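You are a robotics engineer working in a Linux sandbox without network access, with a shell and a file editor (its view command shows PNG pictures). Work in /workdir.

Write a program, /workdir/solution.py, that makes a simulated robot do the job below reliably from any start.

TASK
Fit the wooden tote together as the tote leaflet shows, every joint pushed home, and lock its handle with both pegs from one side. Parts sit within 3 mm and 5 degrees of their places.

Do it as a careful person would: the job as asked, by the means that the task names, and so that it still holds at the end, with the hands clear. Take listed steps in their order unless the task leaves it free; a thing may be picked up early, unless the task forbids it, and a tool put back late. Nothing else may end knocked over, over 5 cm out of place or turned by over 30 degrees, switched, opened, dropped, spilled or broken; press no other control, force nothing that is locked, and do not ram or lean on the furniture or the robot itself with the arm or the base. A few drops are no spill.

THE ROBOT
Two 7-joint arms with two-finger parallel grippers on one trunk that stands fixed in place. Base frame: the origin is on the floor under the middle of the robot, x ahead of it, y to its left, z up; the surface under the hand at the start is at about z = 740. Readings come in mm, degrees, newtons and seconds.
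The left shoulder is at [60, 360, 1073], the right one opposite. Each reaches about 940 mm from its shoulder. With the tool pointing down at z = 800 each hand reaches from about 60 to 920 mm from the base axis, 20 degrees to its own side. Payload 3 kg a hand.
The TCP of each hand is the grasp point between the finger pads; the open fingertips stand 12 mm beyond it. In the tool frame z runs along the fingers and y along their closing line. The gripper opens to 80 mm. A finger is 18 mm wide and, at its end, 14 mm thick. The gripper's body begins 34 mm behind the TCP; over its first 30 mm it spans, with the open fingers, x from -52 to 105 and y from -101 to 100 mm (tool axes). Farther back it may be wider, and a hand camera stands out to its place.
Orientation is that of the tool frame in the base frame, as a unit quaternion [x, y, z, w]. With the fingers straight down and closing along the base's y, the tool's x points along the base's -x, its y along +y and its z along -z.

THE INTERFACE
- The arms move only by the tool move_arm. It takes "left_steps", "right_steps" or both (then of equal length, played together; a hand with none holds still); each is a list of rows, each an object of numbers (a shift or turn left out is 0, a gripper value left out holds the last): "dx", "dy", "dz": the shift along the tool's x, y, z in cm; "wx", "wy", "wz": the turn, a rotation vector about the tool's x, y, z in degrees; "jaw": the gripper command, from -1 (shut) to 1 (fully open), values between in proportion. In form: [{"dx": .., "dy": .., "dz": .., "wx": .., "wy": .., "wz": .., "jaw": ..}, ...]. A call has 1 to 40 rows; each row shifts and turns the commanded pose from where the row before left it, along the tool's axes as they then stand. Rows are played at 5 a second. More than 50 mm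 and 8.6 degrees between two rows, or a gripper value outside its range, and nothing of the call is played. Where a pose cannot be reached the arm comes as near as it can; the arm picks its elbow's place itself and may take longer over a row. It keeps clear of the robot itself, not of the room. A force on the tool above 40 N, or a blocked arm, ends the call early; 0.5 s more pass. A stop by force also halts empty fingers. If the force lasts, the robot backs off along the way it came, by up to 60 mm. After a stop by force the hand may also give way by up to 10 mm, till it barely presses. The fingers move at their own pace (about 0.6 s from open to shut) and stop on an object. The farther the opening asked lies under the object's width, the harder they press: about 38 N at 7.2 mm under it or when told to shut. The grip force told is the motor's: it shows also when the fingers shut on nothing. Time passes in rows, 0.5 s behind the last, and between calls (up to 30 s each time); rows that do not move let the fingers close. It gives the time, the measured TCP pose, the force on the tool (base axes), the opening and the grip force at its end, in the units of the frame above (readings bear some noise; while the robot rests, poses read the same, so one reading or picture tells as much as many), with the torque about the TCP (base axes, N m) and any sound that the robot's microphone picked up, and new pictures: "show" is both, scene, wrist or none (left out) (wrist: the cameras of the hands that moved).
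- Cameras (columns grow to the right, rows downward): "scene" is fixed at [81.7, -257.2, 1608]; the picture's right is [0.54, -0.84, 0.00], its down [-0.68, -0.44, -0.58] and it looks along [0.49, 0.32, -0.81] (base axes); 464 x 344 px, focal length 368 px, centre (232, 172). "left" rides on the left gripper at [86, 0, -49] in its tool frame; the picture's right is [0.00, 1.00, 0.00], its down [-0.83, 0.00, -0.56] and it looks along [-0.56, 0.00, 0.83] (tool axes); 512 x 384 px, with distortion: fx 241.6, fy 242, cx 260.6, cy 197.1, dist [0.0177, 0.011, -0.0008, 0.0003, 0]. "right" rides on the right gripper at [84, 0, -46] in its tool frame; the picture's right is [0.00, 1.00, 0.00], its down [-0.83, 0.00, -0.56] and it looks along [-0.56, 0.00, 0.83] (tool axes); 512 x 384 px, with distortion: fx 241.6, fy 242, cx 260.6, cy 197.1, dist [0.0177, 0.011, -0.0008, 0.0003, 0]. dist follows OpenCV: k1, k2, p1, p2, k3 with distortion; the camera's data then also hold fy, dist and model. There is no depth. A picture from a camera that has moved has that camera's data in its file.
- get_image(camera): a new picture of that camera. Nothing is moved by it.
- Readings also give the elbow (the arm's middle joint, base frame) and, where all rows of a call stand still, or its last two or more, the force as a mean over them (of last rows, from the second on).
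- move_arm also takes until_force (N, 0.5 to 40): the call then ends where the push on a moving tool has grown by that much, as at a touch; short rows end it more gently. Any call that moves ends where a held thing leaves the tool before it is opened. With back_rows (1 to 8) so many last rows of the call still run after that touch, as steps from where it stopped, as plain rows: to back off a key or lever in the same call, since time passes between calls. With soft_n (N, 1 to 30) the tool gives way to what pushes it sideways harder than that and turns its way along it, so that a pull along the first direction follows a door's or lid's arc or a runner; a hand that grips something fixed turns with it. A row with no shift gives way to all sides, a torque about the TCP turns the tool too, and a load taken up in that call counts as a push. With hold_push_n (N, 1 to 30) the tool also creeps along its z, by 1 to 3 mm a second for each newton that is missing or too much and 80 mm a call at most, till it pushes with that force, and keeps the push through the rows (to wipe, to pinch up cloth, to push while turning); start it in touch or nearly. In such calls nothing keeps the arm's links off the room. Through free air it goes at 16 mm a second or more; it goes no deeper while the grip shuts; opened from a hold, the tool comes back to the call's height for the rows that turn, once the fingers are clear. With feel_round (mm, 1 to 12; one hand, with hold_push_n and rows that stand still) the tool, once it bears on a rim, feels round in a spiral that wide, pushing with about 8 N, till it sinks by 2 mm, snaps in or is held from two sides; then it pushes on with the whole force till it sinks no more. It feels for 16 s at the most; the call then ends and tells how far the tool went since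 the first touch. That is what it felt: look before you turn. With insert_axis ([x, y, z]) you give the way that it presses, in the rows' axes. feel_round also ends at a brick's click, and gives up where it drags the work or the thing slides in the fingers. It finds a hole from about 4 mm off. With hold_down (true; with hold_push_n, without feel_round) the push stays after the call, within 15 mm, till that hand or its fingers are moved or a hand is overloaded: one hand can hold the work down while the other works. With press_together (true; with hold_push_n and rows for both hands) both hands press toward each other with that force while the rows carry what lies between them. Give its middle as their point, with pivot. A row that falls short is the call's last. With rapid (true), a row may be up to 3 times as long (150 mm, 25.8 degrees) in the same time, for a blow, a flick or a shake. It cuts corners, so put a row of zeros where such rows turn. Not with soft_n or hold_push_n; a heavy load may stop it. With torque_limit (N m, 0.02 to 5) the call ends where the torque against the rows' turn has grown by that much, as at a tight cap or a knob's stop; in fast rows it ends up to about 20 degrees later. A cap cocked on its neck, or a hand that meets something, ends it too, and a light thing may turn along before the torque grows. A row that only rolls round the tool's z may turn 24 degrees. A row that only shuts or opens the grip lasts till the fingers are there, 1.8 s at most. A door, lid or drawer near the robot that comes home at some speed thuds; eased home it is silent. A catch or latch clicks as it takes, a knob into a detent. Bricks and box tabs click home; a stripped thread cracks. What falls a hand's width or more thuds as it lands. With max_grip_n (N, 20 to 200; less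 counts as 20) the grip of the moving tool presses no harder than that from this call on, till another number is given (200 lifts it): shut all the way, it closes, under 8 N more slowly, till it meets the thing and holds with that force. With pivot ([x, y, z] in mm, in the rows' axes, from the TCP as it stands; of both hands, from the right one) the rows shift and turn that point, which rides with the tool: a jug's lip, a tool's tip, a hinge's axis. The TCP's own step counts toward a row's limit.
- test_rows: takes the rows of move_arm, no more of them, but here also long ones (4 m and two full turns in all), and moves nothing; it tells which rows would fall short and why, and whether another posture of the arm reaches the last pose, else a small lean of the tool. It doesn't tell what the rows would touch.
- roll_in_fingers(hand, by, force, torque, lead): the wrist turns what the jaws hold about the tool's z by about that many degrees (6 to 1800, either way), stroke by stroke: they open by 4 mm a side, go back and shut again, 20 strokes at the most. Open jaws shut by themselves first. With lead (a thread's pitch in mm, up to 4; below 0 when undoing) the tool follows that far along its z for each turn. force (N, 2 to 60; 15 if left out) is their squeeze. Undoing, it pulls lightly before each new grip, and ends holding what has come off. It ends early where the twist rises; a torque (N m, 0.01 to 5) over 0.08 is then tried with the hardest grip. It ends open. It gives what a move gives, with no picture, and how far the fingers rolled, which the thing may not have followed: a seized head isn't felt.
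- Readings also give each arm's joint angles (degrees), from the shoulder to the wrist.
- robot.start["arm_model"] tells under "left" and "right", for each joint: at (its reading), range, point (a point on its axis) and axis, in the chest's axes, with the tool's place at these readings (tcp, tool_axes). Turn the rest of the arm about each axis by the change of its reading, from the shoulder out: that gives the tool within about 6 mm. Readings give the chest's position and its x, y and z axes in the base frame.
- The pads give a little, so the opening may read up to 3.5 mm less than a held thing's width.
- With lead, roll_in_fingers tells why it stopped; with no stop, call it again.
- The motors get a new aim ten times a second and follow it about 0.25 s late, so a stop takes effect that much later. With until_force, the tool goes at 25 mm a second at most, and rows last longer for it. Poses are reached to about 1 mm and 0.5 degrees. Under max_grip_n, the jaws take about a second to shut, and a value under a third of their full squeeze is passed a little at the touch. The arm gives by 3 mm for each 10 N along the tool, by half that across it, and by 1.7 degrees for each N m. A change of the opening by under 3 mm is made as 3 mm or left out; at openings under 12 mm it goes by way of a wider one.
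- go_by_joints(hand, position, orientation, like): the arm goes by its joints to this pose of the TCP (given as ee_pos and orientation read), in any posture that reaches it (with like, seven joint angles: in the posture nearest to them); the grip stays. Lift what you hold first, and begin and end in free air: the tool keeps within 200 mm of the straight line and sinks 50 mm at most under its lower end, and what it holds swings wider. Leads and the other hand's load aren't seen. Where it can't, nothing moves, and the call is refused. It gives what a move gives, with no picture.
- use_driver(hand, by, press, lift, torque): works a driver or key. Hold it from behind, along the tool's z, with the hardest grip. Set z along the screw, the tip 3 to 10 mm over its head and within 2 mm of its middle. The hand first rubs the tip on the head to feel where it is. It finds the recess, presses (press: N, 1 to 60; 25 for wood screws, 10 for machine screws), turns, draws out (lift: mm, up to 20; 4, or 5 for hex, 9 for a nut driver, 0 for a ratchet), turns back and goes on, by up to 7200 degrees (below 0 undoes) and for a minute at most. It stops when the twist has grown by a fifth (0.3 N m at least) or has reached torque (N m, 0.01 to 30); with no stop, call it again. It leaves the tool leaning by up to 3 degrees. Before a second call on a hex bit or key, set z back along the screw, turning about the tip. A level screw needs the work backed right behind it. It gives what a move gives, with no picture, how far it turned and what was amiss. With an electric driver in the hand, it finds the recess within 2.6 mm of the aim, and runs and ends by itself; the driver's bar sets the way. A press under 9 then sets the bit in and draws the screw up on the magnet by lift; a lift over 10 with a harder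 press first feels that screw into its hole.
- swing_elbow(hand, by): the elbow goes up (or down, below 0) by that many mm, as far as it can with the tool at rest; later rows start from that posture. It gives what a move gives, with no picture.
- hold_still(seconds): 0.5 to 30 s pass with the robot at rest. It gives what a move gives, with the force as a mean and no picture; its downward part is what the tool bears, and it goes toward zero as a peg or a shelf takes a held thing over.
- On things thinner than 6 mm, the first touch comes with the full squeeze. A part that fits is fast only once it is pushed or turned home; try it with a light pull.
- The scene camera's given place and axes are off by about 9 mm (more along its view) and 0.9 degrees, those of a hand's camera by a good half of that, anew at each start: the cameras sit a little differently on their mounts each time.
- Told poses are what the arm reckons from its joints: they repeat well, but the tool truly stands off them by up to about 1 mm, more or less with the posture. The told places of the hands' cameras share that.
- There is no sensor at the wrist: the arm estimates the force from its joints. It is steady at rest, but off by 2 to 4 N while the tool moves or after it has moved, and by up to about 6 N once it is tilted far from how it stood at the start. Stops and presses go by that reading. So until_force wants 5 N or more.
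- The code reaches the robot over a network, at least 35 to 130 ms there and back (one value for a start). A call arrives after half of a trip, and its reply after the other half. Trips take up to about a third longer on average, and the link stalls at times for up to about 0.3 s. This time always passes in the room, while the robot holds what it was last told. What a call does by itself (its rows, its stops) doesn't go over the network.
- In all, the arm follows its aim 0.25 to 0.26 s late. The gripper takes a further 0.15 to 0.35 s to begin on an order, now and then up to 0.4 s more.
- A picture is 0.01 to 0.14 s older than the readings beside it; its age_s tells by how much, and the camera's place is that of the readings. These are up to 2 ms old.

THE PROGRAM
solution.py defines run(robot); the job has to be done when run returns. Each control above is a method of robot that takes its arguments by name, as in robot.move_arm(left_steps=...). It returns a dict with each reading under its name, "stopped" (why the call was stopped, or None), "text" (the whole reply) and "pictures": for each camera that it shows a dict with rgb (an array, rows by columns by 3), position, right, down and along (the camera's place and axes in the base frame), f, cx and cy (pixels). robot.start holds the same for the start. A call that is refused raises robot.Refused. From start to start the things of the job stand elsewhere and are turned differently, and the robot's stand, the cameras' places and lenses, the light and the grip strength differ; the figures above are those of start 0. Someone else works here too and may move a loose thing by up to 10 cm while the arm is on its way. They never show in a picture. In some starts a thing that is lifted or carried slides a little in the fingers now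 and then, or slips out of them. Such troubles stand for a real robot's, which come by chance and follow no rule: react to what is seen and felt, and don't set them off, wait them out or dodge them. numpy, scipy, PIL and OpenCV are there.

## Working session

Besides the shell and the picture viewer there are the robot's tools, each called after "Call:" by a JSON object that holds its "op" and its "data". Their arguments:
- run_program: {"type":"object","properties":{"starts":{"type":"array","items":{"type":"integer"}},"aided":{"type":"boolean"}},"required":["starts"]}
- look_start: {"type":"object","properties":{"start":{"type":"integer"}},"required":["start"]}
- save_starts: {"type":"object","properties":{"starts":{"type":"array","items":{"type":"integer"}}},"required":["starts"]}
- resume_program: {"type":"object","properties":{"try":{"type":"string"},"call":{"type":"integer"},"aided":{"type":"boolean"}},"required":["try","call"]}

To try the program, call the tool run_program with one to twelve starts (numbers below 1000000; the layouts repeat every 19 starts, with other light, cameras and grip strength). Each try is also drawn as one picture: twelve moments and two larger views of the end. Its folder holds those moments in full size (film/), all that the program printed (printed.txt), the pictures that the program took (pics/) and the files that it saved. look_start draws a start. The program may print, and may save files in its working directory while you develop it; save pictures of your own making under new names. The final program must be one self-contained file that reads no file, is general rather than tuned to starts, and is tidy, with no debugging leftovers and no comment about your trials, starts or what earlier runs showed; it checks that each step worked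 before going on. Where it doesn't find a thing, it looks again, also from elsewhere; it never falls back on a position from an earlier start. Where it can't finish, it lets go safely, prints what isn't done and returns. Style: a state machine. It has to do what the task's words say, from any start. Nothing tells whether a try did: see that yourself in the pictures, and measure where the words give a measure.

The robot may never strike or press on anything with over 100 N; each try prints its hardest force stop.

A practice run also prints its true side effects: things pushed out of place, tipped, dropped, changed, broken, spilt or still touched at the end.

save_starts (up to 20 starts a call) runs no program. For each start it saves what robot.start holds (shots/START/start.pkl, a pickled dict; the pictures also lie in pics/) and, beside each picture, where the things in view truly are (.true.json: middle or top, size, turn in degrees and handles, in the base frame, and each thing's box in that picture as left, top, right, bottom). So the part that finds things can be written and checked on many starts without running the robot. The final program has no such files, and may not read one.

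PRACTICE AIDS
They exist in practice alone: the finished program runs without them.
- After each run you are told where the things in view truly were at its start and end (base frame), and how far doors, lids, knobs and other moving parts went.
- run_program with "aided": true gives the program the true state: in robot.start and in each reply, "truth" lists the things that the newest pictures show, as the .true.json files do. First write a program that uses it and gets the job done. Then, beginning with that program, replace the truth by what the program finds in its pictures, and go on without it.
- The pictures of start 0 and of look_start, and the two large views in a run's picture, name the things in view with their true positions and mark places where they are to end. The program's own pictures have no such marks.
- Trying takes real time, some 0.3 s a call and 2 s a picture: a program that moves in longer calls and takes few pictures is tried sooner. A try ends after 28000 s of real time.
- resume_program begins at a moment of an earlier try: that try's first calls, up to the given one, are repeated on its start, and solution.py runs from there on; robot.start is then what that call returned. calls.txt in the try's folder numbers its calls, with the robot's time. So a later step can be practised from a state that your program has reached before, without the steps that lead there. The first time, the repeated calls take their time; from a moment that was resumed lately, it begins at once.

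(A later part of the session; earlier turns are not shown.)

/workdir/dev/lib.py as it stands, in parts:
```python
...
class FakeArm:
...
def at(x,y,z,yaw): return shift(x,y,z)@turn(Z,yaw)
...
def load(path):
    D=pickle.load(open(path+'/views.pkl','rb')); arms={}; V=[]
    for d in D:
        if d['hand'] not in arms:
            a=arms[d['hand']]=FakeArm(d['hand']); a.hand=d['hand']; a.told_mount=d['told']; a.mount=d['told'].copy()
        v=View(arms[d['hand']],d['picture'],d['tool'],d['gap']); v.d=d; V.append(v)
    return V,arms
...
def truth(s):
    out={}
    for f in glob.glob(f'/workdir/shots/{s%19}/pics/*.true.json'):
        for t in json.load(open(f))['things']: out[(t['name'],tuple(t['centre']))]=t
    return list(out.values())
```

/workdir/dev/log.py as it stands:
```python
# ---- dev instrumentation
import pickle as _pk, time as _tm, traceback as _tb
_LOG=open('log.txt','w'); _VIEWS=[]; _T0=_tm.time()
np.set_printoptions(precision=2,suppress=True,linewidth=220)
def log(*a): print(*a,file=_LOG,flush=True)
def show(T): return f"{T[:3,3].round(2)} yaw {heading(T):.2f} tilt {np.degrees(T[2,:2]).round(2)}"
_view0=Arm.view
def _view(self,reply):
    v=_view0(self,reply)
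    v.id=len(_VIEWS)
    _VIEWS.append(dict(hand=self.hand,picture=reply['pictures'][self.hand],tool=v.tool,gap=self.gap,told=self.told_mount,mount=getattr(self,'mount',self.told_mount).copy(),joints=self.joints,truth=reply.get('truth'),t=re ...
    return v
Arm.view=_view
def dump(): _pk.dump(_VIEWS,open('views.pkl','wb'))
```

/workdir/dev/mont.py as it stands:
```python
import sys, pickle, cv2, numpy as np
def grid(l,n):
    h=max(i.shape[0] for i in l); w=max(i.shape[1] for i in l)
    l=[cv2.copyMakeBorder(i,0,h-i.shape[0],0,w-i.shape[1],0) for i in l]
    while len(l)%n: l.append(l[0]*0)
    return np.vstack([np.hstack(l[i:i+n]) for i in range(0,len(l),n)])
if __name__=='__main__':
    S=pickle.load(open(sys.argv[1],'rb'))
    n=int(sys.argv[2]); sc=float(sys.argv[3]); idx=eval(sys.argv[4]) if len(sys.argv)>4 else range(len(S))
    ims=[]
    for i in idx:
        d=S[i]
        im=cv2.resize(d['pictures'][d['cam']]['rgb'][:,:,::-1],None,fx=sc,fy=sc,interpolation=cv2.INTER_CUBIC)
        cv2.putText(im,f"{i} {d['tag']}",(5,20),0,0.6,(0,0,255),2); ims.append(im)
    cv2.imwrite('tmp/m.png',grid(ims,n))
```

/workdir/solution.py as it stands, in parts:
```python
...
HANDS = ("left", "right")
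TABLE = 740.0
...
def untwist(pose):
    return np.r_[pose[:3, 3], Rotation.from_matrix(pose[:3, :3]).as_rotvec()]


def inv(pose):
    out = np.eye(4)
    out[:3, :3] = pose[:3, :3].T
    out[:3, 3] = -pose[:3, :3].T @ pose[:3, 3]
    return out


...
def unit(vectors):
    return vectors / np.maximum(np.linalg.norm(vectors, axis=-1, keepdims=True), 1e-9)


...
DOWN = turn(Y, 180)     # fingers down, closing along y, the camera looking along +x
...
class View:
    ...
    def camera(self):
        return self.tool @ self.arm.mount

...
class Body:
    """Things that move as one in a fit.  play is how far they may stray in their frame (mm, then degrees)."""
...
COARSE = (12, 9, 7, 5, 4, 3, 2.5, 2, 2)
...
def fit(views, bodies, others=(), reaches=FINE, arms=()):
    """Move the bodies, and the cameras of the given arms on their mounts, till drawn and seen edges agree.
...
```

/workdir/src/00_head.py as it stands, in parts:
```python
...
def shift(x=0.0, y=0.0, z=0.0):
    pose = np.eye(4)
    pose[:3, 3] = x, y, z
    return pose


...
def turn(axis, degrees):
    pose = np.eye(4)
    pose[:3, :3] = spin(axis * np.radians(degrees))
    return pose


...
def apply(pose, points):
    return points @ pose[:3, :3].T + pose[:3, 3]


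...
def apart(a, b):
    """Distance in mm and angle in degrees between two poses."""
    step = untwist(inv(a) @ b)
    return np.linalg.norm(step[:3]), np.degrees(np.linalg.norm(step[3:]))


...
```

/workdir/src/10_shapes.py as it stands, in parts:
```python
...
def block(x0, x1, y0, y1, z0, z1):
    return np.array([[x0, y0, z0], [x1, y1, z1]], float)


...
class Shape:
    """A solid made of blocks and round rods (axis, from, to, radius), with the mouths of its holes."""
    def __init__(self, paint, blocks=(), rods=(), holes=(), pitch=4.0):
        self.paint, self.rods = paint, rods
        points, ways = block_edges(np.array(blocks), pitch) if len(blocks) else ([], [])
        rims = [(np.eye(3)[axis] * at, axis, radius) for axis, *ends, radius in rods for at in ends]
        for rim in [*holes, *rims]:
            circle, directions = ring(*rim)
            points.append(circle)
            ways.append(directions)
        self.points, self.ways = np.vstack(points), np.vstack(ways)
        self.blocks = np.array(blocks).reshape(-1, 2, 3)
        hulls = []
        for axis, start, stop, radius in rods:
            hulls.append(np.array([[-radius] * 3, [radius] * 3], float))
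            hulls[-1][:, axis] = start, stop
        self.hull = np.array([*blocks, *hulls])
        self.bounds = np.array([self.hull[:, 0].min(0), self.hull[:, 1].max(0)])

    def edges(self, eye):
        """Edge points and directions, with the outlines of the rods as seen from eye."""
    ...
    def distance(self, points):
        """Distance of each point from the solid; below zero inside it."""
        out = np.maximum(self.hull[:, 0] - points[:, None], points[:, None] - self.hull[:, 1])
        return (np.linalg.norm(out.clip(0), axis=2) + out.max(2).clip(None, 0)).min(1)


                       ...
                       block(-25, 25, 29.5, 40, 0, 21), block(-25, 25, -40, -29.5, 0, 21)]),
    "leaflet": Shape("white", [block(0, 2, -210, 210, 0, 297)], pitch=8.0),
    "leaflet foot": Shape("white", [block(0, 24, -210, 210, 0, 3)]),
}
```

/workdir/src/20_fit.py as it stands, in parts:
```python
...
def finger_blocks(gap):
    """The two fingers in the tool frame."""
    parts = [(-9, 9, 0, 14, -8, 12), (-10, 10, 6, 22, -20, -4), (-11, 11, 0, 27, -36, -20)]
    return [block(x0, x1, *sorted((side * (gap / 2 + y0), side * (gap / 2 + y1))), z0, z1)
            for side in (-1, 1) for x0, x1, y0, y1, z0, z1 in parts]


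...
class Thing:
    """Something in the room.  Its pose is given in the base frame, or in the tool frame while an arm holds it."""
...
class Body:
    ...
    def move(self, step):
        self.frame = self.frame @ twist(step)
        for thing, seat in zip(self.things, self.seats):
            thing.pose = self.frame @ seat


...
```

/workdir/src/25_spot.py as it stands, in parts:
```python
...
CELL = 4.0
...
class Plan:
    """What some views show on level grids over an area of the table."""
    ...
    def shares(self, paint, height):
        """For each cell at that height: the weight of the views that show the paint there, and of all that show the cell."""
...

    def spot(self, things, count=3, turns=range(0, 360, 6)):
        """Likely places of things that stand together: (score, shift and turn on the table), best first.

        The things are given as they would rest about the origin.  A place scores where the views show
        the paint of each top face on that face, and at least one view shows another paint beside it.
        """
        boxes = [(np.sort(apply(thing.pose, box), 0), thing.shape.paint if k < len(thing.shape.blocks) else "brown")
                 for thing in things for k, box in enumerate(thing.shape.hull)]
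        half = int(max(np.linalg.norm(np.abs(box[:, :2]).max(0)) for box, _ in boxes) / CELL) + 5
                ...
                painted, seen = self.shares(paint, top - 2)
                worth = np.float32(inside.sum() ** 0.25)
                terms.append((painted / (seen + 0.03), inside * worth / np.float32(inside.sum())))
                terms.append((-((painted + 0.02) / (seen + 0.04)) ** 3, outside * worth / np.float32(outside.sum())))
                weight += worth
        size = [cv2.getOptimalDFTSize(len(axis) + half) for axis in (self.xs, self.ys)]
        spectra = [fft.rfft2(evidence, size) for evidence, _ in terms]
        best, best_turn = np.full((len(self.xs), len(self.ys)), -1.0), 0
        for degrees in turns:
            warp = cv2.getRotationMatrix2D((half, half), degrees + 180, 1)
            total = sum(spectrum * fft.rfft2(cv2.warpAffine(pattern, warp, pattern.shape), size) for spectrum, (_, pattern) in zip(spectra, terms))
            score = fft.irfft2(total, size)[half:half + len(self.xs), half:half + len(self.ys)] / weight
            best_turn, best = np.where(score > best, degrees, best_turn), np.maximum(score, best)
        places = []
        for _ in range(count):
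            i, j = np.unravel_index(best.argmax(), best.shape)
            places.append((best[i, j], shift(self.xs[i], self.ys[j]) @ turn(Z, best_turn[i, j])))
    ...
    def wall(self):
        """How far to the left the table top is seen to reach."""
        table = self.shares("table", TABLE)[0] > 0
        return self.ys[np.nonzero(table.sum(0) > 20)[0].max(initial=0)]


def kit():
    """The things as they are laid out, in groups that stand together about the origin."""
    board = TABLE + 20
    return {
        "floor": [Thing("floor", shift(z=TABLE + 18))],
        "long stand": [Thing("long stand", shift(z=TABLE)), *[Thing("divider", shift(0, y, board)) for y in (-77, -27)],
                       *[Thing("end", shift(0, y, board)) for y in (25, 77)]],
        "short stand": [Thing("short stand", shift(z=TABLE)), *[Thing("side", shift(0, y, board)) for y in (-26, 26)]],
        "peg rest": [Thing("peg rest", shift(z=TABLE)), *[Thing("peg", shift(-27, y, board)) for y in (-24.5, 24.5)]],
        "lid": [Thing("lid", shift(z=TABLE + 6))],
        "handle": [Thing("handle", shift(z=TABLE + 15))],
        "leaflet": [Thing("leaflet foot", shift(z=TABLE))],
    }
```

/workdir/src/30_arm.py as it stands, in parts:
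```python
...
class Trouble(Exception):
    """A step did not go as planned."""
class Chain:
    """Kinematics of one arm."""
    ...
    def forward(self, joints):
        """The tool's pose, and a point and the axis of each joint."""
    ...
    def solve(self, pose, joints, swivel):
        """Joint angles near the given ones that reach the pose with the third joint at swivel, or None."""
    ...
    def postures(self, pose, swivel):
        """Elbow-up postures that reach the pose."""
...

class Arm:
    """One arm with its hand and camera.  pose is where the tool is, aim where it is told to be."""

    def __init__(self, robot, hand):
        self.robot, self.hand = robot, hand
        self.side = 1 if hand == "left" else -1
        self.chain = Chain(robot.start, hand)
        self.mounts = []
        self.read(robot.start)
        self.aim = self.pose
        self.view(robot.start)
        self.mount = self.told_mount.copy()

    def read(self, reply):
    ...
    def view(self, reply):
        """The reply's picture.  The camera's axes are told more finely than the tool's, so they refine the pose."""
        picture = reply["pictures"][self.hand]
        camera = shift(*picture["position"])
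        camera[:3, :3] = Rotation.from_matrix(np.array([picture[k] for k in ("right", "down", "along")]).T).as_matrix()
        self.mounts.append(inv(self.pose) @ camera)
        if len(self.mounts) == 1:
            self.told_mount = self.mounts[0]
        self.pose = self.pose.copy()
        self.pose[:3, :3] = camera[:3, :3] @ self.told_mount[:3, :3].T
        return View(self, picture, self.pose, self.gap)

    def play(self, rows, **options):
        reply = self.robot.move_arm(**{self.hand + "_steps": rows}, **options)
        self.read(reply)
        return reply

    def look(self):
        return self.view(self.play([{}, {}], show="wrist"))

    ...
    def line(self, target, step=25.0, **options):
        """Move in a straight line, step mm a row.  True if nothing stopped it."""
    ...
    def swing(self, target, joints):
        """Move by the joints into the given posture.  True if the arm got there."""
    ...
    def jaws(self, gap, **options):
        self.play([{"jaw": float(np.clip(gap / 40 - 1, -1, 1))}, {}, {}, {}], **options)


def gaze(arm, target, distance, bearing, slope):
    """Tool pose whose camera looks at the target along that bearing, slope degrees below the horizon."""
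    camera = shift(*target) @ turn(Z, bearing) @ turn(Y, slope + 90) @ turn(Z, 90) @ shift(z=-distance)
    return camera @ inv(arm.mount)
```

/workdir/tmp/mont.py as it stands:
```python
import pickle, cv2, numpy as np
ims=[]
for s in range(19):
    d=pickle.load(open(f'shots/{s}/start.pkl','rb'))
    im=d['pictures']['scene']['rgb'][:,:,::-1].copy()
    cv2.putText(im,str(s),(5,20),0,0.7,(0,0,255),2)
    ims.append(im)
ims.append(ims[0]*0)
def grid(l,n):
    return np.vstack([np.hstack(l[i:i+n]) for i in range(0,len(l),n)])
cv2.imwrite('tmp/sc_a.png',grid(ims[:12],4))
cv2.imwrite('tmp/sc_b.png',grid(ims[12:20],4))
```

```bash
cd /workdir && python - <<'E'
p='src/25_spot.py'; s=open(p).read()
s=s.replace('''        "leaflet": [Thing("leaflet foot", shift(z=TABLE))],
''','')
s=s.replace('''

def kit():''','''
    def leaflet(self):
        """How far ahead the foot of the leaflets stands."""
        painted, seen = self.shares("white", TABLE)
        return self.xs[np.nonzero((painted > 0.7 * seen).sum(1) > 30)[0].min(initial=len(self.xs) - 1)] - CELL


def kit():''')
s=s.replace('count=3, turns=range(0, 360, 6))','count=3)').replace('for degrees in turns:','for degrees in range(0, 360, 6):')
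open(p,'w').write(s)
p='src/10_shapes.py'; s=open(p).read()
s=s.replace('''    "leaflet": Shape("white", [block(0, 2, -210, 210, 0, 297)], pitch=8.0),
    "leaflet foot": Shape("white", [block(0, 24, -210, 210, 0, 3)]),
''','')
open(p,'w').write(s)
E
cat > src/40_plan.py <<'E'
# ---------------------------------------------------------------- planning

HAND_BODY = [block(-20, 20, -103, 103, -60, -34), block(-27, 27, -103, 103, -80, -60), block(-33, 33, -103, 103, -106, -80),
             block(-52, -20, -18, 18, -82, -41), block(74, 113, -14, 14, -86, -48), block(27, 86, -14, 14, -100, -70),
             block(-47, 47, -47, 47, -240, -106), block(-90, 90, -47, 47, -150, -112), block(-47, 47, -90, 90, -150, -112)]
LEAFLET_LEAN = np.radians(27)
AMPLE = 14.0        # a clearance beyond which more is no better


@functools.cache
def hand_shape(gap):
    return Shape(None, HAND_BODY + finger_blocks(gap), pitch=8.0)


def clearance(shape, pose, things):
    """Least distance of a solid at that pose from the things, up to AMPLE."""
    least = AMPLE
    for thing in things:
        seen = inv(thing.pose) @ pose
        if np.linalg.norm(seen[:3, 3]) > shape.radius + thing.shape.radius + AMPLE:
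            continue
        for solid, points in ((thing.shape, apply(seen, shape.points)), (shape, apply(inv(seen), thing.shape.points))):
            near = ((points > solid.bounds[0] - least) & (points < solid.bounds[1] + least)).all(1)
            least = solid.distance(points[near]).min(initial=least)
    return least


class Room:
    """What the arms have to keep clear of."""

    def __init__(self, wall, leaflet):
        self.wall, self.leaflet, self.things = wall, leaflet, []

    def free(self, points):
        """Least distance of the points from the wall and the leaflets."""
        x, y, z = points.T
        ahead = (self.leaflet - x) * np.cos(LEAFLET_LEAN) + (z - TABLE).clip(None, 360) * np.sin(LEAFLET_LEAN)
        return min(ahead.min(), self.wall - 8 - y.max())

    def hand_room(self, tool, gap, spare=()):
        """Clearance of the hand at that pose; the spare things are not counted."""
        shape = hand_shape(round(gap))
        points = apply(tool, shape.points)
        things = [thing for thing in self.things if thing.holder is None and thing not in spare]
        return min(self.free(points), points[:, 2].min() - TABLE + 4, clearance(shape, tool, things))

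    def arm_room(self, arm, joints):
        return self.free(arm.chain.forward(joints)[1][3:]) - 75

    def posture(self, arm, poses):
        """The easiest posture in which the arm passes through these poses: (strain, joints at the last pose), or None."""
        best = None
        for swivel in (0, -30, 30):
            for joints in arm.chain.postures(poses[0], swivel):
                strain = 0
                for pose in poses:
                    joints = arm.chain.solve(pose, joints, swivel)
                    if joints is None or (room := self.arm_room(arm, joints)) < 0:
                        break
                    strain = max(strain, arm.chain.strain(joints) + (max(0, 40 - room) / 20) ** 2)
                else:
                    if best is None or strain < best[0]:
                        best = strain, joints
            if best and best[0] < 0.6:
                break
        return best


class Grip:
    """A way to hold a part: the tool's pose in the part's frame, and how the open hand stands off that as it closes."""

    def __init__(self, point, yaw, tilt, width, opening, cost=0.0, aside=0, lean=0):
        self.tool = shift(*point) @ turn(Z, yaw) @ DOWN @ turn(Y, tilt)
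        self.onset = self.tool @ shift(y=aside) @ turn(X, lean)
        self.width, self.opening = width, opening + 2 * abs(aside)
        self.cost = cost + (tilt / 35) ** 2 + abs(aside) / 12 + abs(lean) / 7
        self.name = point, yaw, tilt, aside, lean


TILTS = (-30, -15, 0, 15, 30)
GRIPS = {
    "end": [Grip((0, 0, 113), yaw, tilt, 60, 80) for yaw in (-90, 90) for tilt in TILTS],
    "side": [Grip((x, 0, 42), yaw, tilt, 12, 28, (x / 45) ** 2) for x in (-66, -16, 0, 16, 66) for yaw in (0, 180) for tilt in TILTS],
    "divider": [Grip((x, 0, 46), yaw, tilt, 12, 26, (x / 50) ** 2) for x in (-67, -26, 26, 67) for yaw in (0, 180)
                for tilt in (-45, *TILTS, 45)],
    "lid": [Grip((0, 0, 22), yaw, tilt, 20, 44) for yaw in range(0, 360, 15) for tilt in (-15, 0, 15)],
    "handle": [Grip((x, 0, 7), yaw, tilt, 24, 42, (x / 45) ** 2, side * aside, side * lean) for x in (-70, -35, 0, 35, 70)
               for yaw in (0, 180) for tilt in (-20, 0, 20) for side in (-1, 1) for aside, lean in ((0, 0), (10, 0), (18, 0), (6, 10), (14, 10))
               if side == 1 or aside],
    "peg": [Grip((-9.5, 0, 0), yaw, tilt, 18, 32, yaw / 90) for yaw in (0, 180) for tilt in TILTS],
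}

ORDER = ("end", "side", "divider", "lid", "handle", "peg")
SEATS = {       # in the floor's frame
    "end": [shift(x) @ turn(Z, 90) for x in (-100, 100)],
    "side": [shift(0, y) for y in (-50, 50)],
    "divider": [shift(x) @ turn(Z, 90) for x in (-38, 38)],
    "lid": [shift(z=56)],
    "handle": [shift(z=120)],
    "peg": [shift(x, -30 * side, 120) @ turn(Z, 90 * side) for side in (-1, 1) for x in (-100, 100)],
}
TRAVEL = {"end": 17, "side": 56, "divider": 56, "lid": 6, "handle": 30, "peg": 64}      # from first touch to home


def short_of(kind, seat, distance):
    """A part's pose that far short of its seat."""
    return seat @ (shift(x=-distance) if kind == "peg" else shift(z=distance))


def cramp(room):
    return np.inf if room < 2.5 else 3 * ((AMPLE - room) / (AMPLE - 2.5)) ** 3


def plan_moves(room, arms, parts, seats):
    """The cheapest way to bring one of the parts to one of the seats: (cost, arm, part, grip, seat), or None."""
    kind = parts[0].kind
    seats = [seat @ turn(Z, flip) for seat in seats for flip in ((0,) if kind == "peg" else (0, 180))]
    best = None

    def effort(arm, poses):
        found = room.posture(arm, poses)
        return found[0] if found else np.inf

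    for grip in sorted(GRIPS[kind], key=lambda grip: grip.cost):
        if best and grip.cost > best[0]:
            break
        picks = [(cramp(room.hand_room(part.pose @ grip.onset, grip.opening, [part])), part) for part in parts]
        picks = [pick for pick in picks if grip.cost + pick[0] < (best[0] if best else np.inf)]
        puts = [(cramp(room.hand_room(seat @ grip.tool, grip.width + 8, parts)), seat) for seat in seats if picks]
        puts = [put for put in puts if grip.cost + put[0] < (best[0] if best else np.inf)]
        for arm in arms if puts else ():
            pick, part = min(((cost + effort(arm, [shift(z=up) @ part.pose @ grip.onset for up in (0, 90)]), part)
                              for cost, part in picks), key=lambda pair: pair[0])
            if pick < np.inf:
                put, seat = min(((cost + effort(arm, [pose @ grip.tool for pose in (seat, shift(z=40) @ short_of(kind, seat, TRAVEL[kind]))]), seat)
                                 for cost, seat in puts), key=lambda pair: pair[0])
                if grip.cost + pick + put < (best[0] if best else np.inf):
                    best = grip.cost + pick + put, arm, part, grip, seat
    return best
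E
python - <<'E'
p='/workdir/src/10_shapes.py'; s=open(p).read()
s=s.replace('''self.hull[:, 1].max(0)])
''','''self.hull[:, 1].max(0)])
        self.radius = np.linalg.norm(np.abs(self.bounds).max(0))
''')
open(p,'w').write(s)
E
cd dev && cat >> lib.py <<'E'
def true_scene(s):
    """Room built from the saved truth and survey fits."""
    T=truth(s); th=[]; g=lambda n:[t for t in T if t['name']==n]
    for n,k,z in (('tote floor','floor',758),('tote end','end',760),('tote side','side',760),('tote divider','divider',760),('tote lid','lid',746),('tote handle','handle',755)):
        for t in g(n): th.append(Thing(k,at(*t['centre'][:2],z,t['yaw']+(90 if k=='lid' else 0))))
    for t in g('locking peg'): th.append(Thing('peg',at(*t['centre'][:2],760,t['yaw']-90)@shift(-24)))
    of=lambda k:[t for t in th if t.kind==k]
    d=max(of('divider'),key=lambda t:t.pose[1,3]); th.append(Thing('long stand',d.pose@shift(0,27,-20)))
    d=of('side'); T0=d[0].pose.copy(); T0[:3,3]=(d[0].pose[:3,3]+d[1].pose[:3,3])/2; th.append(Thing('short stand',T0@shift(z=-20)))
    d=of('peg'); T0=d[0].pose.copy(); T0[:3,3]=(d[0].pose[:3,3]+d[1].pose[:3,3])/2; th.append(Thing('peg rest',T0@shift(27,0,-20)))
    w=max((t['centre'] for t in g('wing nut')),key=lambda c:c[1])
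    r=Room(w[1]+1030,w[0]+288); r.things=th; return r
def fake_arms():
    st=pickle.load(open('/workdir/shots/0/start.pkl','rb')); A=[]
    for h in HANDS:
        a=FakeArm(h); a.hand=h; a.chain=Chain(st,h); A.append(a)
    return A
E
cat > t5.py <<'E'
from lib import *
A=fake_arms()
for s in range(19):
    try: r=true_scene(s)
    except Exception as e: print(s,'truth incomplete',e); continue
    t0=time.time(); floor=r.things[0]; line=f'{s:2d}'
    for k in ORDER:
        parts=[t for t in r.things if t.kind==k]; seats=[floor.pose@x for x in SEATS[k]]
        while parts:
            b=plan_moves(r,A,parts,seats)
            if not b: line+=f' | {k} NONE'; part,seat=parts[0],seats[0]
            else:
                c,arm,part,grip,seat=b; n=grip.name
                line+=f' | {k[0]}{arm.hand[0].upper()} {c:.1f} {n[0][0]:.0f},{n[2]}'+(f',{n[3]},{n[4]}' if k=='handle' else '')
            part.pose=seat; parts.remove(part); seats=[x for x in seats if apart(x,seat)[0]>70 and (k!='peg' or apart(x,seat)[1]<5)]
    print(line,f'{time.time()-t0:.0f}s')
E
python t5.py
```

```text
 0 | eL 0.0 0,0 | eL 0.4 0,-15 | sR 1.5 0,0 | sR 1.0 0,0 | divider NONE | divider NONE | lL 0.0 0,0 | hR 1.9 0,0,18,0 | peg NONE | peg NONE 2s
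 1 | eL 0.0 0,0 | eL 0.5 0,-15 | sL 1.5 0,0 | sR 1.0 0,0 | divider NONE | divider NONE | lL 0.0 0,0 | hR 7.2 -70,0,14,10 | peg NONE | pL 4.8 -10,0 2s
 2 | eL 0.0 0,0 | eL 0.8 0,-15 | sR 1.5 0,0 | sR 1.0 0,0 | divider NONE | divider NONE | lL 0.0 0,0 | hL 1.5 0,0,0,0 | peg NONE | pL 4.8 -10,0 2s
 3 | eL 0.0 0,0 | eL 0.6 0,-15 | sR 1.5 0,0 | sR 4.8 16,0 | divider NONE | divider NONE | lL 0.0 0,0 | hR 3.7 0,0,14,10 | peg NONE | peg NONE 2s
 4 | eL 0.0 0,0 | eL 0.4 0,-15 | sR 1.5 0,0 | sR 1.0 0,0 | divider NONE | divider NONE | lL 0.0 0,0 | hL 8.1 -70,0,-14,-10 | peg NONE | peg NONE 2s
 5 | eL 0.0 0,0 | eL 1.2 0,-30 | sL 1.4 0,0 | sR 1.1 0,0 | divider NONE | divider NONE | lL 0.0 0,0 | hR 6.0 -35,0,14,10 | pR 4.9 -10,0 | peg NONE 2s
 6 | eL 0.0 0,0 | eL 0.0 0,0 | sR 1.5 0,0 | sR 1.0 0,0 | divider NONE | divider NONE | lL 0.0 0,0 | hR 3.8 0,0,6,10 | peg NONE | peg NONE 2s
 7 | eL 0.0 0,0 | eL 0.4 0,15 | sR 1.4 0,0 | sR 1.0 0,0 | divider NONE | divider NONE | lL 0.0 0,0 | hR 3.3 0,0,6,10 | peg NONE | peg NONE 2s
 8 | eL 0.0 0,0 | eL 0.9 0,-15 | sR 1.5 0,0 | sR 1.0 0,0 | divider NONE | divider NONE | lL 0.0 0,0 | hR 3.5 0,20,-6,-10 | peg NONE | pL 4.9 -10,0 3s
 9 | eL 0.0 0,0 | eL 0.2 0,-15 | sR 1.5 0,0 | sR 1.0 0,0 | divider NONE | divider NONE | lL 0.0 0,0 | hR 2.6 0,0,6,10 | peg NONE | pL 4.9 -10,0 2s
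10 | eL 0.0 0,0 | eL 0.3 0,15 | sR 1.5 0,0 | sR 1.0 0,0 | divider NONE | divider NONE | lL 0.0 0,0 | hL 0.0 0,0,0,0 | pR 4.8 -10,0 | peg NONE 2s
11 | eL 0.0 0,0 | eL 0.3 0,15 | sR 1.5 0,0 | sR 1.0 0,0 | divider NONE | divider NONE | lL 0.7 0,0 | hR 0.0 0,0,0,0 | peg NONE | pL 4.9 -10,0 2s
12 | eL 0.0 0,0 | eL 0.3 0,0 | sR 1.6 0,0 | sR 1.0 0,0 | divider NONE | divider NONE | lL 0.0 0,0 | hL 4.9 70,0,-18,0 | peg NONE | peg NONE 2s
13 | eL 0.0 0,0 | eL 0.3 0,15 | sR 1.4 0,0 | sR 1.0 0,0 | divider NONE | divider NONE | lL 0.0 0,0 | hR 3.7 0,0,14,10 | peg NONE | peg NONE 2s
14 | eL 0.0 0,0 | eL 0.0 0,0 | sR 1.5 0,0 | sR 1.0 0,0 | divider NONE | divider NONE | lL 0.0 0,0 | handle NONE | peg NONE | pR 4.8 -10,0 2s
15 | eL 0.0 0,0 | eL 0.0 0,0 | sR 2.1 16,0 | side NONE | divider NONE | divider NONE | lid NONE | hL 0.0 0,0,0,0 | peg NONE | pL 8.0 -10,0 3s
16 | eL 0.0 0,0 | eL 0.2 0,15 | sR 1.5 0,0 | side NONE | divider NONE | divider NONE | lL 0.0 0,0 | hL 2.2 0,20,18,0 | peg NONE | peg NONE 3s
17 | eL 0.0 0,0 | eL 0.0 0,0 | sR 1.5 0,0 | sR 1.0 0,0 | divider NONE | divider NONE | lL 0.0 0,0 | hR 4.4 -70,0,10,0 | peg NONE | peg NONE 2s
18 | eL 0.0 0,0 | eL 0.0 0,0 | sL 1.5 0,0 | sR 1.1 -16,0 | divider NONE | divider NONE | lL 0.0 0,0 | hR 3.3 35,0,6,10 | peg NONE | peg NONE 2s
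```

```bash
cd /workdir && python - <<'E'
p='src/40_plan.py'; s=open(p).read()
a=s.index('class Grip:'); b=s.index('ORDER = ')
s=s[:a]+'''class Grip:
    """A way to hold a part: the tool's pose in the part's frame, and how the open hand stands off that as it closes.

    short is how far above its seat the part has to be let go for the hand to stay clear.
    """

    def __init__(self, point, yaw, tilt, width, opening, cost=0.0, aside=0, lean=0, short=0):
        self.tool = shift(*point) @ turn(Z, yaw) @ DOWN @ turn(Y, tilt)
        self.onset = self.tool @ shift(y=aside) @ turn(X, lean)
        self.width, self.opening, self.short = width, opening + 2 * abs(aside), short
        self.cost = cost + (tilt / 35) ** 2 + abs(aside) / 12 + abs(lean) / 7
        self.name = point, yaw, tilt, aside, lean


TILTS = (-30, -15, 0, 15, 30)
GRIPS = {
    "end": [Grip((0, 0, 113), yaw, tilt, 60, 80) for yaw in (-90, 90) for tilt in TILTS],
    "side": [Grip((x, 0, 42), yaw, tilt, 12, 28, (x / 45) ** 2) for x in (-66, -16, 0, 16, 66) for yaw in (0, 180) for tilt in TILTS],
    "divider": [Grip((x * side, 0, 49), 90 - 90 * side, tilt, 12, 26, cost, short=short)
                for side in (-1, 1) for x, tilt, short, cost in ((26, 45, 10, 0), (45, 25, 19, 3), (62, 5, 21, 6))],
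    "lid": [Grip((0, 0, 22), yaw, tilt, 20, 44) for yaw in range(0, 360, 15) for tilt in TILTS],
    "handle": [Grip((x, 0, 7), yaw, tilt, 24, 42, (x / 45) ** 2, side * aside, side * lean) for x in (-70, -35, 0, 35, 70)
               for yaw in (0, 180) for tilt in (-20, 0, 20) for side in (-1, 1) for aside, lean in ((0, 0), (10, 0), (18, 0), (6, 10), (14, 10))
               if side == 1 or aside],
    "peg": [Grip((-13, 0, 0), yaw, tilt, 18, 32, yaw / 90) for yaw in (0, 180) for tilt in TILTS],
}

'''+s[b:]
a=s.index('def plan_moves')
s=s[:a]+'''def plan_move(room, arms, part, seat):
    """The cheapest way to bring the part to the seat: (cost, arm, grip, the seat as the part will stand), or None."""
    kind, best = part.kind, (np.inf,)
    seats = [seat @ turn(Z, flip) for flip in ((0,) if kind == "peg" else (0, 180))]
    for grip in sorted(GRIPS[kind], key=lambda grip: grip.cost):
        if grip.cost > best[0]:
            break
        pick = grip.cost + cramp(room.hand_room(part.pose @ grip.onset, grip.opening, [part]))
        puts = [(pick + cramp(room.hand_room(shift(z=grip.short) @ seat @ grip.tool, grip.width + 8, [part])), seat)
                for seat in seats if pick < best[0]]
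        for arm in arms if any(cost < best[0] for cost, _ in puts) else ():
            reach = room.posture(arm, [shift(z=up) @ part.pose @ grip.onset for up in (0, 90)])[0]
            for cost, seat in puts:
                if cost + reach < best[0]:
                    way = [pose @ grip.tool for pose in (seat, shift(z=40) @ short_of(kind, seat, TRAVEL[kind]))]
                    best = min(best, (cost + reach + room.posture(arm, way)[0], arm, grip, seat), key=lambda move: move[0])
    return best if len(best) > 1 else None
'''
s=s.replace('''(strain, joints at the last pose), or None."""
        best = None''','''(strain, joints at the last pose)."""
        best = np.inf, None''').replace('if best is None or strain < best[0]:','if strain < best[0]:').replace('if best and best[0] < 0.6:','if best[0] < 0.6:')
open(p,'w').write(s)
E
cd dev && cat > t5.py <<'E'
from lib import *
A=fake_arms()
for s in range(19):
    r=true_scene(s)
    t0=time.time(); floor=r.things[0]; line=f'{s:2d}'
    for k in ORDER:
        parts=[t for t in r.things if t.kind==k]; seats=[floor.pose@x for x in SEATS[k]]
        groups=[seats[:2],seats[2:]] if k=='peg' else [seats]
        opts=[]
        for g in groups:
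            for perm in itertools.permutations(g):
                ms=[plan_move(r,A,p,x) for p,x in zip(parts,perm)]; opts.append((sum(m[0] if m else 100 for m in ms),ms,perm))
        _,ms,perm=min(opts,key=lambda o:o[0])
        for p,m,x in zip(parts,ms,perm):
            if not m: line+=f' | {k} NONE'; p.pose=x; continue
            c,arm,grip,seat=m; n=grip.name; p.pose=seat
            line+=f' | {k[0]}{arm.hand[0].upper()} {c:.1f} {n[0][0]:.0f},{n[2]}'+(f',{n[3]},{n[4]}' if k=='handle' else '')
    print(line,f'{time.time()-t0:.0f}s')
E
python t5.py
```

```text
 0 | eL 0.4 0,-15 | eL 0.0 0,0 | sR 1.5 0,0 | sR 1.5 0,0 | dL 6.0 26,45 | dL 6.0 26,45 | lL 0.0 0,0 | hR 1.9 0,0,18,0 | peg NONE | peg NONE 2s
 1 | eL 0.4 0,-15 | eL 0.0 0,0 | sR 1.5 0,0 | sL 1.5 0,0 | dL 5.9 26,45 | dL 5.9 26,45 | lL 0.0 0,0 | hR 7.2 -70,0,14,10 | peg NONE | peg NONE 2s
 2 | eL 0.8 0,-15 | eL 0.0 0,0 | sR 1.5 0,0 | sR 1.5 0,0 | dL 6.0 26,45 | dL 6.0 26,45 | lL 0.0 0,0 | hL 1.5 0,0,0,0 | peg NONE | peg NONE 2s
 3 | eL 0.6 0,-15 | eL 0.0 0,0 | sL 1.8 -16,0 | sR 1.5 0,0 | divider NONE | divider NONE | lL 0.0 0,0 | hR 3.7 0,0,14,10 | peg NONE | peg NONE 2s
 4 | eL 0.3 0,-15 | eL 0.0 0,0 | sR 1.5 0,0 | sR 1.5 0,0 | dL 6.1 26,45 | dL 6.1 26,45 | lL 0.0 0,0 | hL 8.1 -70,0,-14,-10 | peg NONE | peg NONE 2s
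 5 | eL 1.9 0,-30 | eL 0.0 0,0 | sL 1.4 0,0 | sR 1.5 0,0 | dL 5.9 26,45 | dL 6.0 26,45 | lL 0.0 0,0 | hR 6.0 -35,0,14,10 | pL 4.0 -13,0 | pL 4.0 -13,0 2s
 6 | eL 0.0 0,0 | eL 0.0 0,0 | sR 1.5 0,0 | sR 1.5 0,0 | dL 6.0 26,45 | dL 6.0 26,45 | lL 0.0 0,0 | hR 3.8 0,0,6,10 | peg NONE | peg NONE 2s
 7 | eL 0.3 0,-15 | eL 0.0 0,0 | sR 1.4 0,0 | sR 1.4 0,0 | dL 6.0 26,45 | dL 6.0 26,45 | lL 0.0 0,0 | hR 3.3 0,0,6,10 | peg NONE | peg NONE 2s
 8 | eL 0.9 0,-15 | eL 0.0 0,0 | sR 1.5 0,0 | sR 1.5 0,0 | dL 5.9 26,45 | dL 8.4 -26,45 | lL 0.0 0,0 | hR 3.5 0,20,-6,-10 | peg NONE | peg NONE 3s
 9 | eL 0.0 0,0 | eL 0.2 0,-15 | sR 1.5 0,0 | sR 1.5 0,0 | dL 6.9 26,45 | dL 7.3 26,45 | lL 0.0 0,0 | hR 2.6 0,0,6,10 | peg NONE | peg NONE 2s
10 | eL 0.2 0,15 | eL 0.0 0,0 | sR 1.5 0,0 | sR 1.5 0,0 | dL 6.0 26,45 | dL 8.7 -26,45 | lL 0.0 0,0 | hL 0.0 0,0,0,0 | pR 3.9 -13,0 | pR 3.9 -13,0 2s
11 | eL 2.1 0,15 | eL 0.0 0,0 | sR 1.5 0,0 | sR 1.5 0,0 | dL 7.9 26,45 | dL 9.5 26,45 | lL 0.7 0,0 | hR 0.0 0,0,0,0 | peg NONE | peg NONE 1s
12 | eL 0.0 0,0 | eL 0.3 0,0 | sR 1.6 0,0 | sR 1.6 0,0 | dL 6.0 26,45 | dL 6.0 26,45 | lL 0.0 0,0 | hL 4.9 70,0,-18,0 | peg NONE | peg NONE 2s
13 | eL 0.8 0,-15 | eL 0.0 0,0 | sR 1.4 0,0 | sR 1.4 0,0 | dL 8.9 -26,45 | divider NONE | lL 0.0 0,0 | hR 3.7 0,0,14,10 | peg NONE | peg NONE 2s
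14 | eL 0.0 0,0 | eL 0.0 0,0 | sR 1.5 0,0 | sR 1.5 0,0 | dL 6.2 26,45 | dL 6.2 26,45 | lL 0.0 0,0 | handle NONE | peg NONE | peg NONE 2s
15 | eL 0.0 0,0 | eL 0.0 0,0 | sR 2.1 16,0 | side NONE | dL 10.2 -26,45 | dL 9.6 -26,45 | lid NONE | hL 0.0 0,0,0,0 | peg NONE | peg NONE 3s
16 | eL 0.0 0,0 | eL 0.2 0,15 | sL 2.3 -16,0 | sR 1.5 0,0 | dL 8.0 26,45 | divider NONE | lL 0.0 0,0 | hL 2.2 0,20,18,0 | peg NONE | peg NONE 2s
17 | eL 0.0 0,0 | eL 0.0 0,0 | sR 1.5 0,0 | sR 1.5 0,0 | dL 5.9 26,45 | dL 8.3 -26,45 | lL 0.0 0,0 | hR 4.4 -70,0,10,0 | peg NONE | peg NONE 2s
18 | eL 0.0 0,0 | eL 0.0 0,0 | sL 1.5 0,0 | sR 1.5 0,0 | dL 6.0 26,45 | dL 6.0 26,45 | lL 0.0 0,0 | hR 3.3 35,0,6,10 | peg NONE | peg NONE 2s
```

```bash
cd /workdir && sed -i 's/yaw, tilt, 18, 32, yaw \/ 90/yaw, tilt, 18, 28, yaw \/ 90/' src/40_plan.py && python - <<'E'
p='/workdir/src/30_arm.py'; s=open(p).read()
s=s.replace('''        self.mounts = []
        self.read(robot.start)
        self.aim = self.pose
        self.view(robot.start)
        self.mount = self.told_mount.copy()
''','''        self.read(robot.start)
        self.aim = self.pose
        self.mount = self.told_mount = inv(self.pose) @ camera_pose(robot.start["pictures"][hand])
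        self.load = None
''')
s=s.replace('''        camera = shift(*picture["position"])
        camera[:3, :3] = Rotation.from_matrix(np.array([picture[k] for k in ("right", "down", "along")]).T).as_matrix()
        self.mounts.append(inv(self.pose) @ camera)
        if len(self.mounts) == 1:
            self.told_mount = self.mounts[0]
        self.pose = self.pose.copy()
        self.pose[:3, :3] = camera[:3, :3] @ self.told_mount[:3, :3].T
''','''        self.pose = self.pose.copy()
        self.pose[:3, :3] = camera_pose(picture)[:3, :3] @ self.told_mount[:3, :3].T
''')
s=s.replace('''class Arm:''','''def camera_pose(picture):
    pose = shift(*picture["position"])
    pose[:3, :3] = Rotation.from_matrix(np.array([picture[k] for k in ("right", "down", "along")]).T).as_matrix()
    return pose


class Arm:''')
open(p,'w').write(s)
E
cat > src/50_job.py <<'E'
# ---------------------------------------------------------------- the job

SURVEY = {      # what each camera looks at first: target, distance, bearing, slope
    "left": [((690, 200, TABLE), 430, 0, 66), ((660, 500, TABLE), 430, 45, 60), ((660, 60, TABLE), 400, -65, 60)],
    "right": [((720, -80, TABLE), 430, 0, 66), ((640, 160, TABLE), 400, 70, 60), ((640, -160, TABLE), 400, -35, 64)],
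}
TALLEST = TABLE + 160
ON_TABLE = np.array([15, 15, 0.5, 0.1, 0.1, 8])
WIDE = (16, 14, 12, 9, 7, 5, 4, 3, 2.5, 2, 2)


class Job:
    def __init__(self, robot):
        self.robot = robot
        self.arms = [Arm(robot, hand) for hand in HANDS]
        self.room = Room(540, 820)
        self.tote = []

    # ------------------------------------------------------------ moving about

    def outline(self, arm, tool):
        """Points on the hand and its load with the tool at that pose."""
        points = hand_shape(round(arm.gap)).points
        if arm.load:
            points = np.vstack([points, apply(arm.load.pose, arm.load.shape.points)])
        return apply(tool, points)

    def raised(self, arm, tool, joints):
        """A pose above the given one from which the arm can swing over everything, and its joints."""
        rise = max(0, TALLEST + 45 - self.outline(arm, tool)[:, 2].min())
        inward = unit((arm.chain.points[0] - tool[:3, 3]) * (1, 1, 0))
        for pull in range(0, 200, 15):
            pose = shift(*(pull * inward + rise * Z)) @ tool
            found = arm.chain.solve(pose, joints, joints[2])
            if found is not None and found[3] > 45:
                return pose, found
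        raise Trouble("no room to lift the hand")

    def travel(self, arm, target, joints):
        """Lift the hand, swing it over to above the target and lower it there."""
        start, _ = self.raised(arm, arm.aim, arm.joints)
        if apart(start, arm.aim)[0] > 10 and not arm.line(start, 30):
            raise Trouble("the hand was stopped as it rose")
        over, joints = self.raised(arm, target, joints)
        if not arm.swing(over, joints):
            raise Trouble("the arm did not get over")
        if not arm.line(target, 30):
            raise Trouble("the hand was stopped as it came down")

    def go(self, arm, target):
        _, joints = self.room.posture(arm, [target])
        if joints is None:
            raise Trouble("out of reach")
        self.travel(arm, target, joints)

    def park(self, arm):
        home = shift(400, 360 * arm.side, 1080) @ DOWN
        if apart(arm.aim, home)[0] > 20:
            self.go(arm, home)

    def other(self, arm):
        return self.arms[1 - self.arms.index(arm)]

    # ------------------------------------------------------------ finding the things

    def survey(self):
        views = [arm.view(self.robot.start) for arm in self.arms]
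        for arm in self.arms:
            self.park(self.other(arm))
            for sight in SURVEY[arm.hand]:
                self.go(arm, gaze(arm, *sight))
                views.append(arm.look())
        bodies = []
        for name, group in kit().items():
            plan = Plan(views)
            _, place = plan.spot(group, 1)[0]
            bodies.append(Body([Thing(thing.kind, place @ thing.pose) for thing in group], ON_TABLE, place @ shift(z=TABLE)))
            fit(views, bodies[-1:], self.room.things, WIDE if name == "floor" else COARSE, self.arms if name == "floor" else ())
            self.room.things += bodies[-1].things
        fit(views, bodies, (), COARSE, self.arms)
        log("survey", [round(b.match, 2) for b in bodies], [untwist(inv(a.told_mount) @ a.mount)[:3] for a in self.arms])
        self.room.wall, self.room.leaflet = plan.wall(), plan.leaflet()
        log("wall", self.room.wall, self.room.leaflet)
        self.tote = bodies[0].things[:]

    def loose(self, kind):
        return [thing for thing in self.room.things if thing.kind == kind and thing not in self.tote]

    def choose(self, kind):
        floor = self.tote[0].pose
        taken = [inv(floor) @ thing.pose for thing in self.tote if thing.kind == kind]
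        seats = [seat for seat in SEATS[kind] if all(apart(seat, pose)[0] > 65 for pose in taken)]
        if kind == "peg" and taken:
            seats = [seat for seat in seats if apart(seat, taken[0])[1] < 20 or seat[1, 3] * taken[0][1, 3] > 0]
        parts = self.loose(kind)
        moves = {(p, s): plan_move(self.room, self.arms, part, floor @ seat) for p, part in enumerate(parts) for s, seat in enumerate(seats)}
        best = None
        for order in itertools.permutations(range(len(seats)), len(parts)):
            if kind == "peg" and len({seats[s][1, 3] for s in order}) > 1:
                continue
            costs = [moves[p, s][0] if moves[p, s] else 100 for p, s in enumerate(order)]
            p = int(np.argmin(costs))
            if best is None or sum(costs) < best[0]:
                best = sum(costs), parts[p], moves[p, order[p]]
        _, part, (cost, arm, grip, seat) = best
        log("choose", kind, arm.hand, round(cost, 1), grip.name)
        return arm, part, grip, inv(floor) @ seat

    # ------------------------------------------------------------ handling

    def fetch(self, arm, part, grip):
        self.park(self.other(arm))
        arm.jaws(grip.opening)
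        _, joints = self.room.posture(arm, [shift(z=up) @ part.pose @ grip.onset for up in (0, 90)])
        self.travel(arm, shift(z=90) @ part.pose @ grip.onset, joints)
        views = []
        for up in (90, 35):
            arm.line(shift(z=up) @ part.pose @ grip.onset)
            views.append(arm.look())
            before = part.pose
            body = Body([part], np.array([5, 5, 1, 0.5, 0.5, 4]))
            fit(views, [body], self.room.things, COARSE)
            log("  see", part.kind, views[-1].id, f"{body.match:.2f} {body.count}", untwist(inv(before) @ part.pose) * [1, 1, 1, 57, 57, 57])
        arm.line(part.pose @ grip.onset, 10, until_force=12)
        log("  down", arm.stopped, arm.force, untwist(inv(arm.aim) @ arm.pose) * [1, 1, 1, 57, 57, 57])
        arm.jaws(0)
        log("  gap", arm.gap, arm.force)
        part.pose, part.holder, arm.load = inv(grip.tool), arm, part
        self.in_hand(arm, [arm.look()])
        arm.line(shift(z=40) @ arm.aim, 10)
        log("  lift", arm.stopped, arm.force, arm.gap)
        arm.line(shift(z=50) @ arm.aim)
        self.in_hand(arm, [arm.look()])

    def in_hand(self, arm, views):
        part = arm.load
        body = Body([part], np.array([3, 1, 3, 1, 3, 1]), np.eye(4))
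        fit(views, [body], self.room.things, COARSE)
        log("  in hand", views[-1].id, f"{body.match:.2f} {body.count}", untwist(body.frame) * [1, 1, 1, 57, 57, 57], body.doubt * [1, 1, 1, 57, 57, 57])

    def sight(self, arm):
        view = arm.look()
        held = Body([arm.load], np.array([3, 1, 3, 1, 3, 1]), np.eye(4))
        tote = Body(self.tote, np.array([5, 5, 1, 0.3, 0.3, 3]))
        fit([view], [held, tote], self.room.things, COARSE)
        log("  sight", view.id, f"held {held.match:.2f} {held.count}", untwist(held.frame) * [1, 1, 1, 57, 57, 57],
            f"tote {tote.match:.2f} {tote.count}", untwist(inv(tote.first) @ tote.frame) * [1, 1, 1, 57, 57, 57])

    def bring(self, arm, grip, seat):
        part, kind = arm.load, arm.load.kind

        def tool(distance, up=0):
            return shift(z=up) @ short_of(kind, self.tote[0].pose @ seat, distance) @ inv(part.pose)

        _, joints = self.room.posture(arm, [tool(0), tool(TRAVEL[kind], 40)])
        self.travel(arm, tool(TRAVEL[kind] + 5, 35), joints)
        self.sight(arm)
        arm.line(tool(TRAVEL[kind] + 5), 10)
        for _ in range(3):
            self.sight(arm)
            miss = untwist(inv(tool(TRAVEL[kind] + 5)) @ arm.pose) * [1, 1, 1, 57, 57, 57]
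            log("  miss", miss)
            arm.line(tool(TRAVEL[kind] + 5) @ inv(arm.pose) @ arm.aim, 10)
            if np.abs(miss[:3]).max() < 0.4 and np.abs(miss[3:]).max() < 0.25:
                break
        return tool
E
cat > dev/e6.py <<'E'
def run(robot):
    try:
        J=Job(robot); J.survey()
        for kind in ORDER:
            while J.loose(kind):
                arm,part,grip,seat=J.choose(kind); J.fetch(arm,part,grip); tool=J.bring(arm,grip,seat)
                bias=inv(arm.pose)@arm.aim; goal=J.tote[0].pose@seat
                def gap(): 
                    d=(inv(goal)@arm.pose@part.pose)[:3,3]; return -d[0] if kind=='peg' else d[2]
                arm.play([{},{},{}]); f0=arm.force.copy(); T=TRAVEL[kind]
                ds=[d for d in (T-3,T-10,40,28,22,16,10,7,5,3,2,1,0,-1,-2,-4,-6,-8) if d<=T-3 and d>=(grip.short or -9)]
                for d in sorted(set(ds),reverse=True):
                    arm.line(tool(d)@bias,4); st=arm.stopped; arm.play([{},{},{}])
                    log(f'    d {d} true {gap():.1f}',arm.force-f0,st or '', '')
                    if st or np.linalg.norm(arm.force-f0)>(25 if kind!='peg' else 10): break
                J.sight(arm)
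                arm.line(arm.pose@shift(z=-0.5),4)
                arm.jaws(grip.width+8); part.pose,part.holder,arm.load=goal,None,None; J.tote.append(part)
                arm.line(shift(z=70)@arm.aim,15); log('  up',arm.stopped)
                v=arm.look(); b=Body([part],np.array([2,2,5,2,2,2])); t=Body(J.tote[:-1],np.array([5,5,1,.3,.3,3])); fit([v],[b,t],J.room.things,COARSE)
                log('  seated',v.id,round(b.match,2),untwist(inv(J.tote[0].pose@seat)@part.pose)*[1,1,1,57,57,57],b.doubt*[1,1,1,57,57,57]); part.pose=J.tote[0].pose@seat
        for a in J.arms: J.park(a)
    except Exception: log(_tb.format_exc())
    dump()
E
cat >> dev/log.py <<'E'
_read0=Arm.read
def _read(self,reply):
    _read0(self,reply)
    snd={k:v for k,v in reply.items() if 'sound' in k and v}
    if snd or 'click' in reply.get('text','') or 'thud' in reply.get('text',''): log('    SOUND',snd,[l for l in reply['text'].split('\n') if 'click' in l or 'thud' in l])
    if reply.get('stopped'): log('    STOP',self.hand,reply['stopped'])
Arm.read=_read
E
cat src/*.py dev/log.py dev/e6.py > solution.py && python -c "import ast;ast.parse(open('solution.py').read())"
```

```text
(no output)
```

Call:
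{"op": "run_program", "data": {"starts": [0]}}

```text
start 0: the program ran to its end; ended at 399 s after 304 calls; force stops 0; side effects: tote floor is still touched; picture: runs/009_start0/film.png
truly, at the start (base frame, mm): tote floor middle [545.0, 138.0, 749.0], turned -162.0 degrees; tote end middle [641.0, 558.0, 819.0], turned -26.0 degrees; tote side middle [651.0, -138.0, 788.0], turned -87.0 degrees; tote divider middle [595.0, 465.0, 788.0], turned -26.0 degrees; locking peg middle [466.0, -100.0, 760.0], turned 88.0 degrees; tote end middle [618.0, 511.0, 819.0], turned -26.0 degrees; tote side middle [703.0, -136.0, 788.0], turned -87.0 degrees; tote divider middle [572.0, 420.0, 788.0], turned -26.0 degrees; locking peg middle [465.0, -149.0, 760.0], turned 88.0 degrees; tote lid middle [759.0, 242.0, 756.0], turned 6.0 degrees; tote handle middle [776.0, -18.0, 755.0], turned 90.0 degrees; wing nut middle [559.0, -380.0, 752.0], turned 110.0 degrees; round spacer middle [632.0, -385.0, 750.0], turned 90.0 degrees; round spacer middle [702.0, -385.0, 750.0], turned 90.0 degrees; short board stand middle [677.0, -137.0, 758.0], turned 3.0 degrees; wing nut middle [559.0, -455.0, 752.0], turned 110.0 degrees
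truly, at the end (base frame, mm): tote floor middle [251.0, 159.0, 749.0], turned -161.0 degrees; tote end middle [346.0, 193.0, 817.0], turned 109.0 degrees; tote side middle [236.0, 206.0, 801.0], turned -160.0 degrees; tote divider middle [219.0, 146.0, 814.0], turned -70.0 degrees; locking peg middle [466.0, -100.0, 760.0], turned 88.0 degrees; tote end middle [227.0, 150.0, 767.0], turned -70.0 degrees; tote side middle [272.0, 113.0, 809.0], turned -160.0 degrees; tote divider middle [290.0, 172.0, 811.0], turned 110.0 degrees; locking peg middle [465.0, -149.0, 760.0], turned 88.0 degrees; tote lid middle [759.0, 242.0, 756.0], turned 6.0 degrees; tote handle middle [776.0, -18.0, 755.0], turned 90.0 degrees; wing nut middle [559.0, -380.0, 752.0], turned 110.0 degrees; wing nut middle [559.0, -455.0, 752.0], turned 110.0 degrees; peg rest middle [468.0, -125.0, 750.0], turned -92.0 degrees; round spacer middle [632.0, -385.0, 750.0], turned 90.0 degrees; round spacer middle [632.0, -455.0, 750.0], turned 90.0 degrees
```

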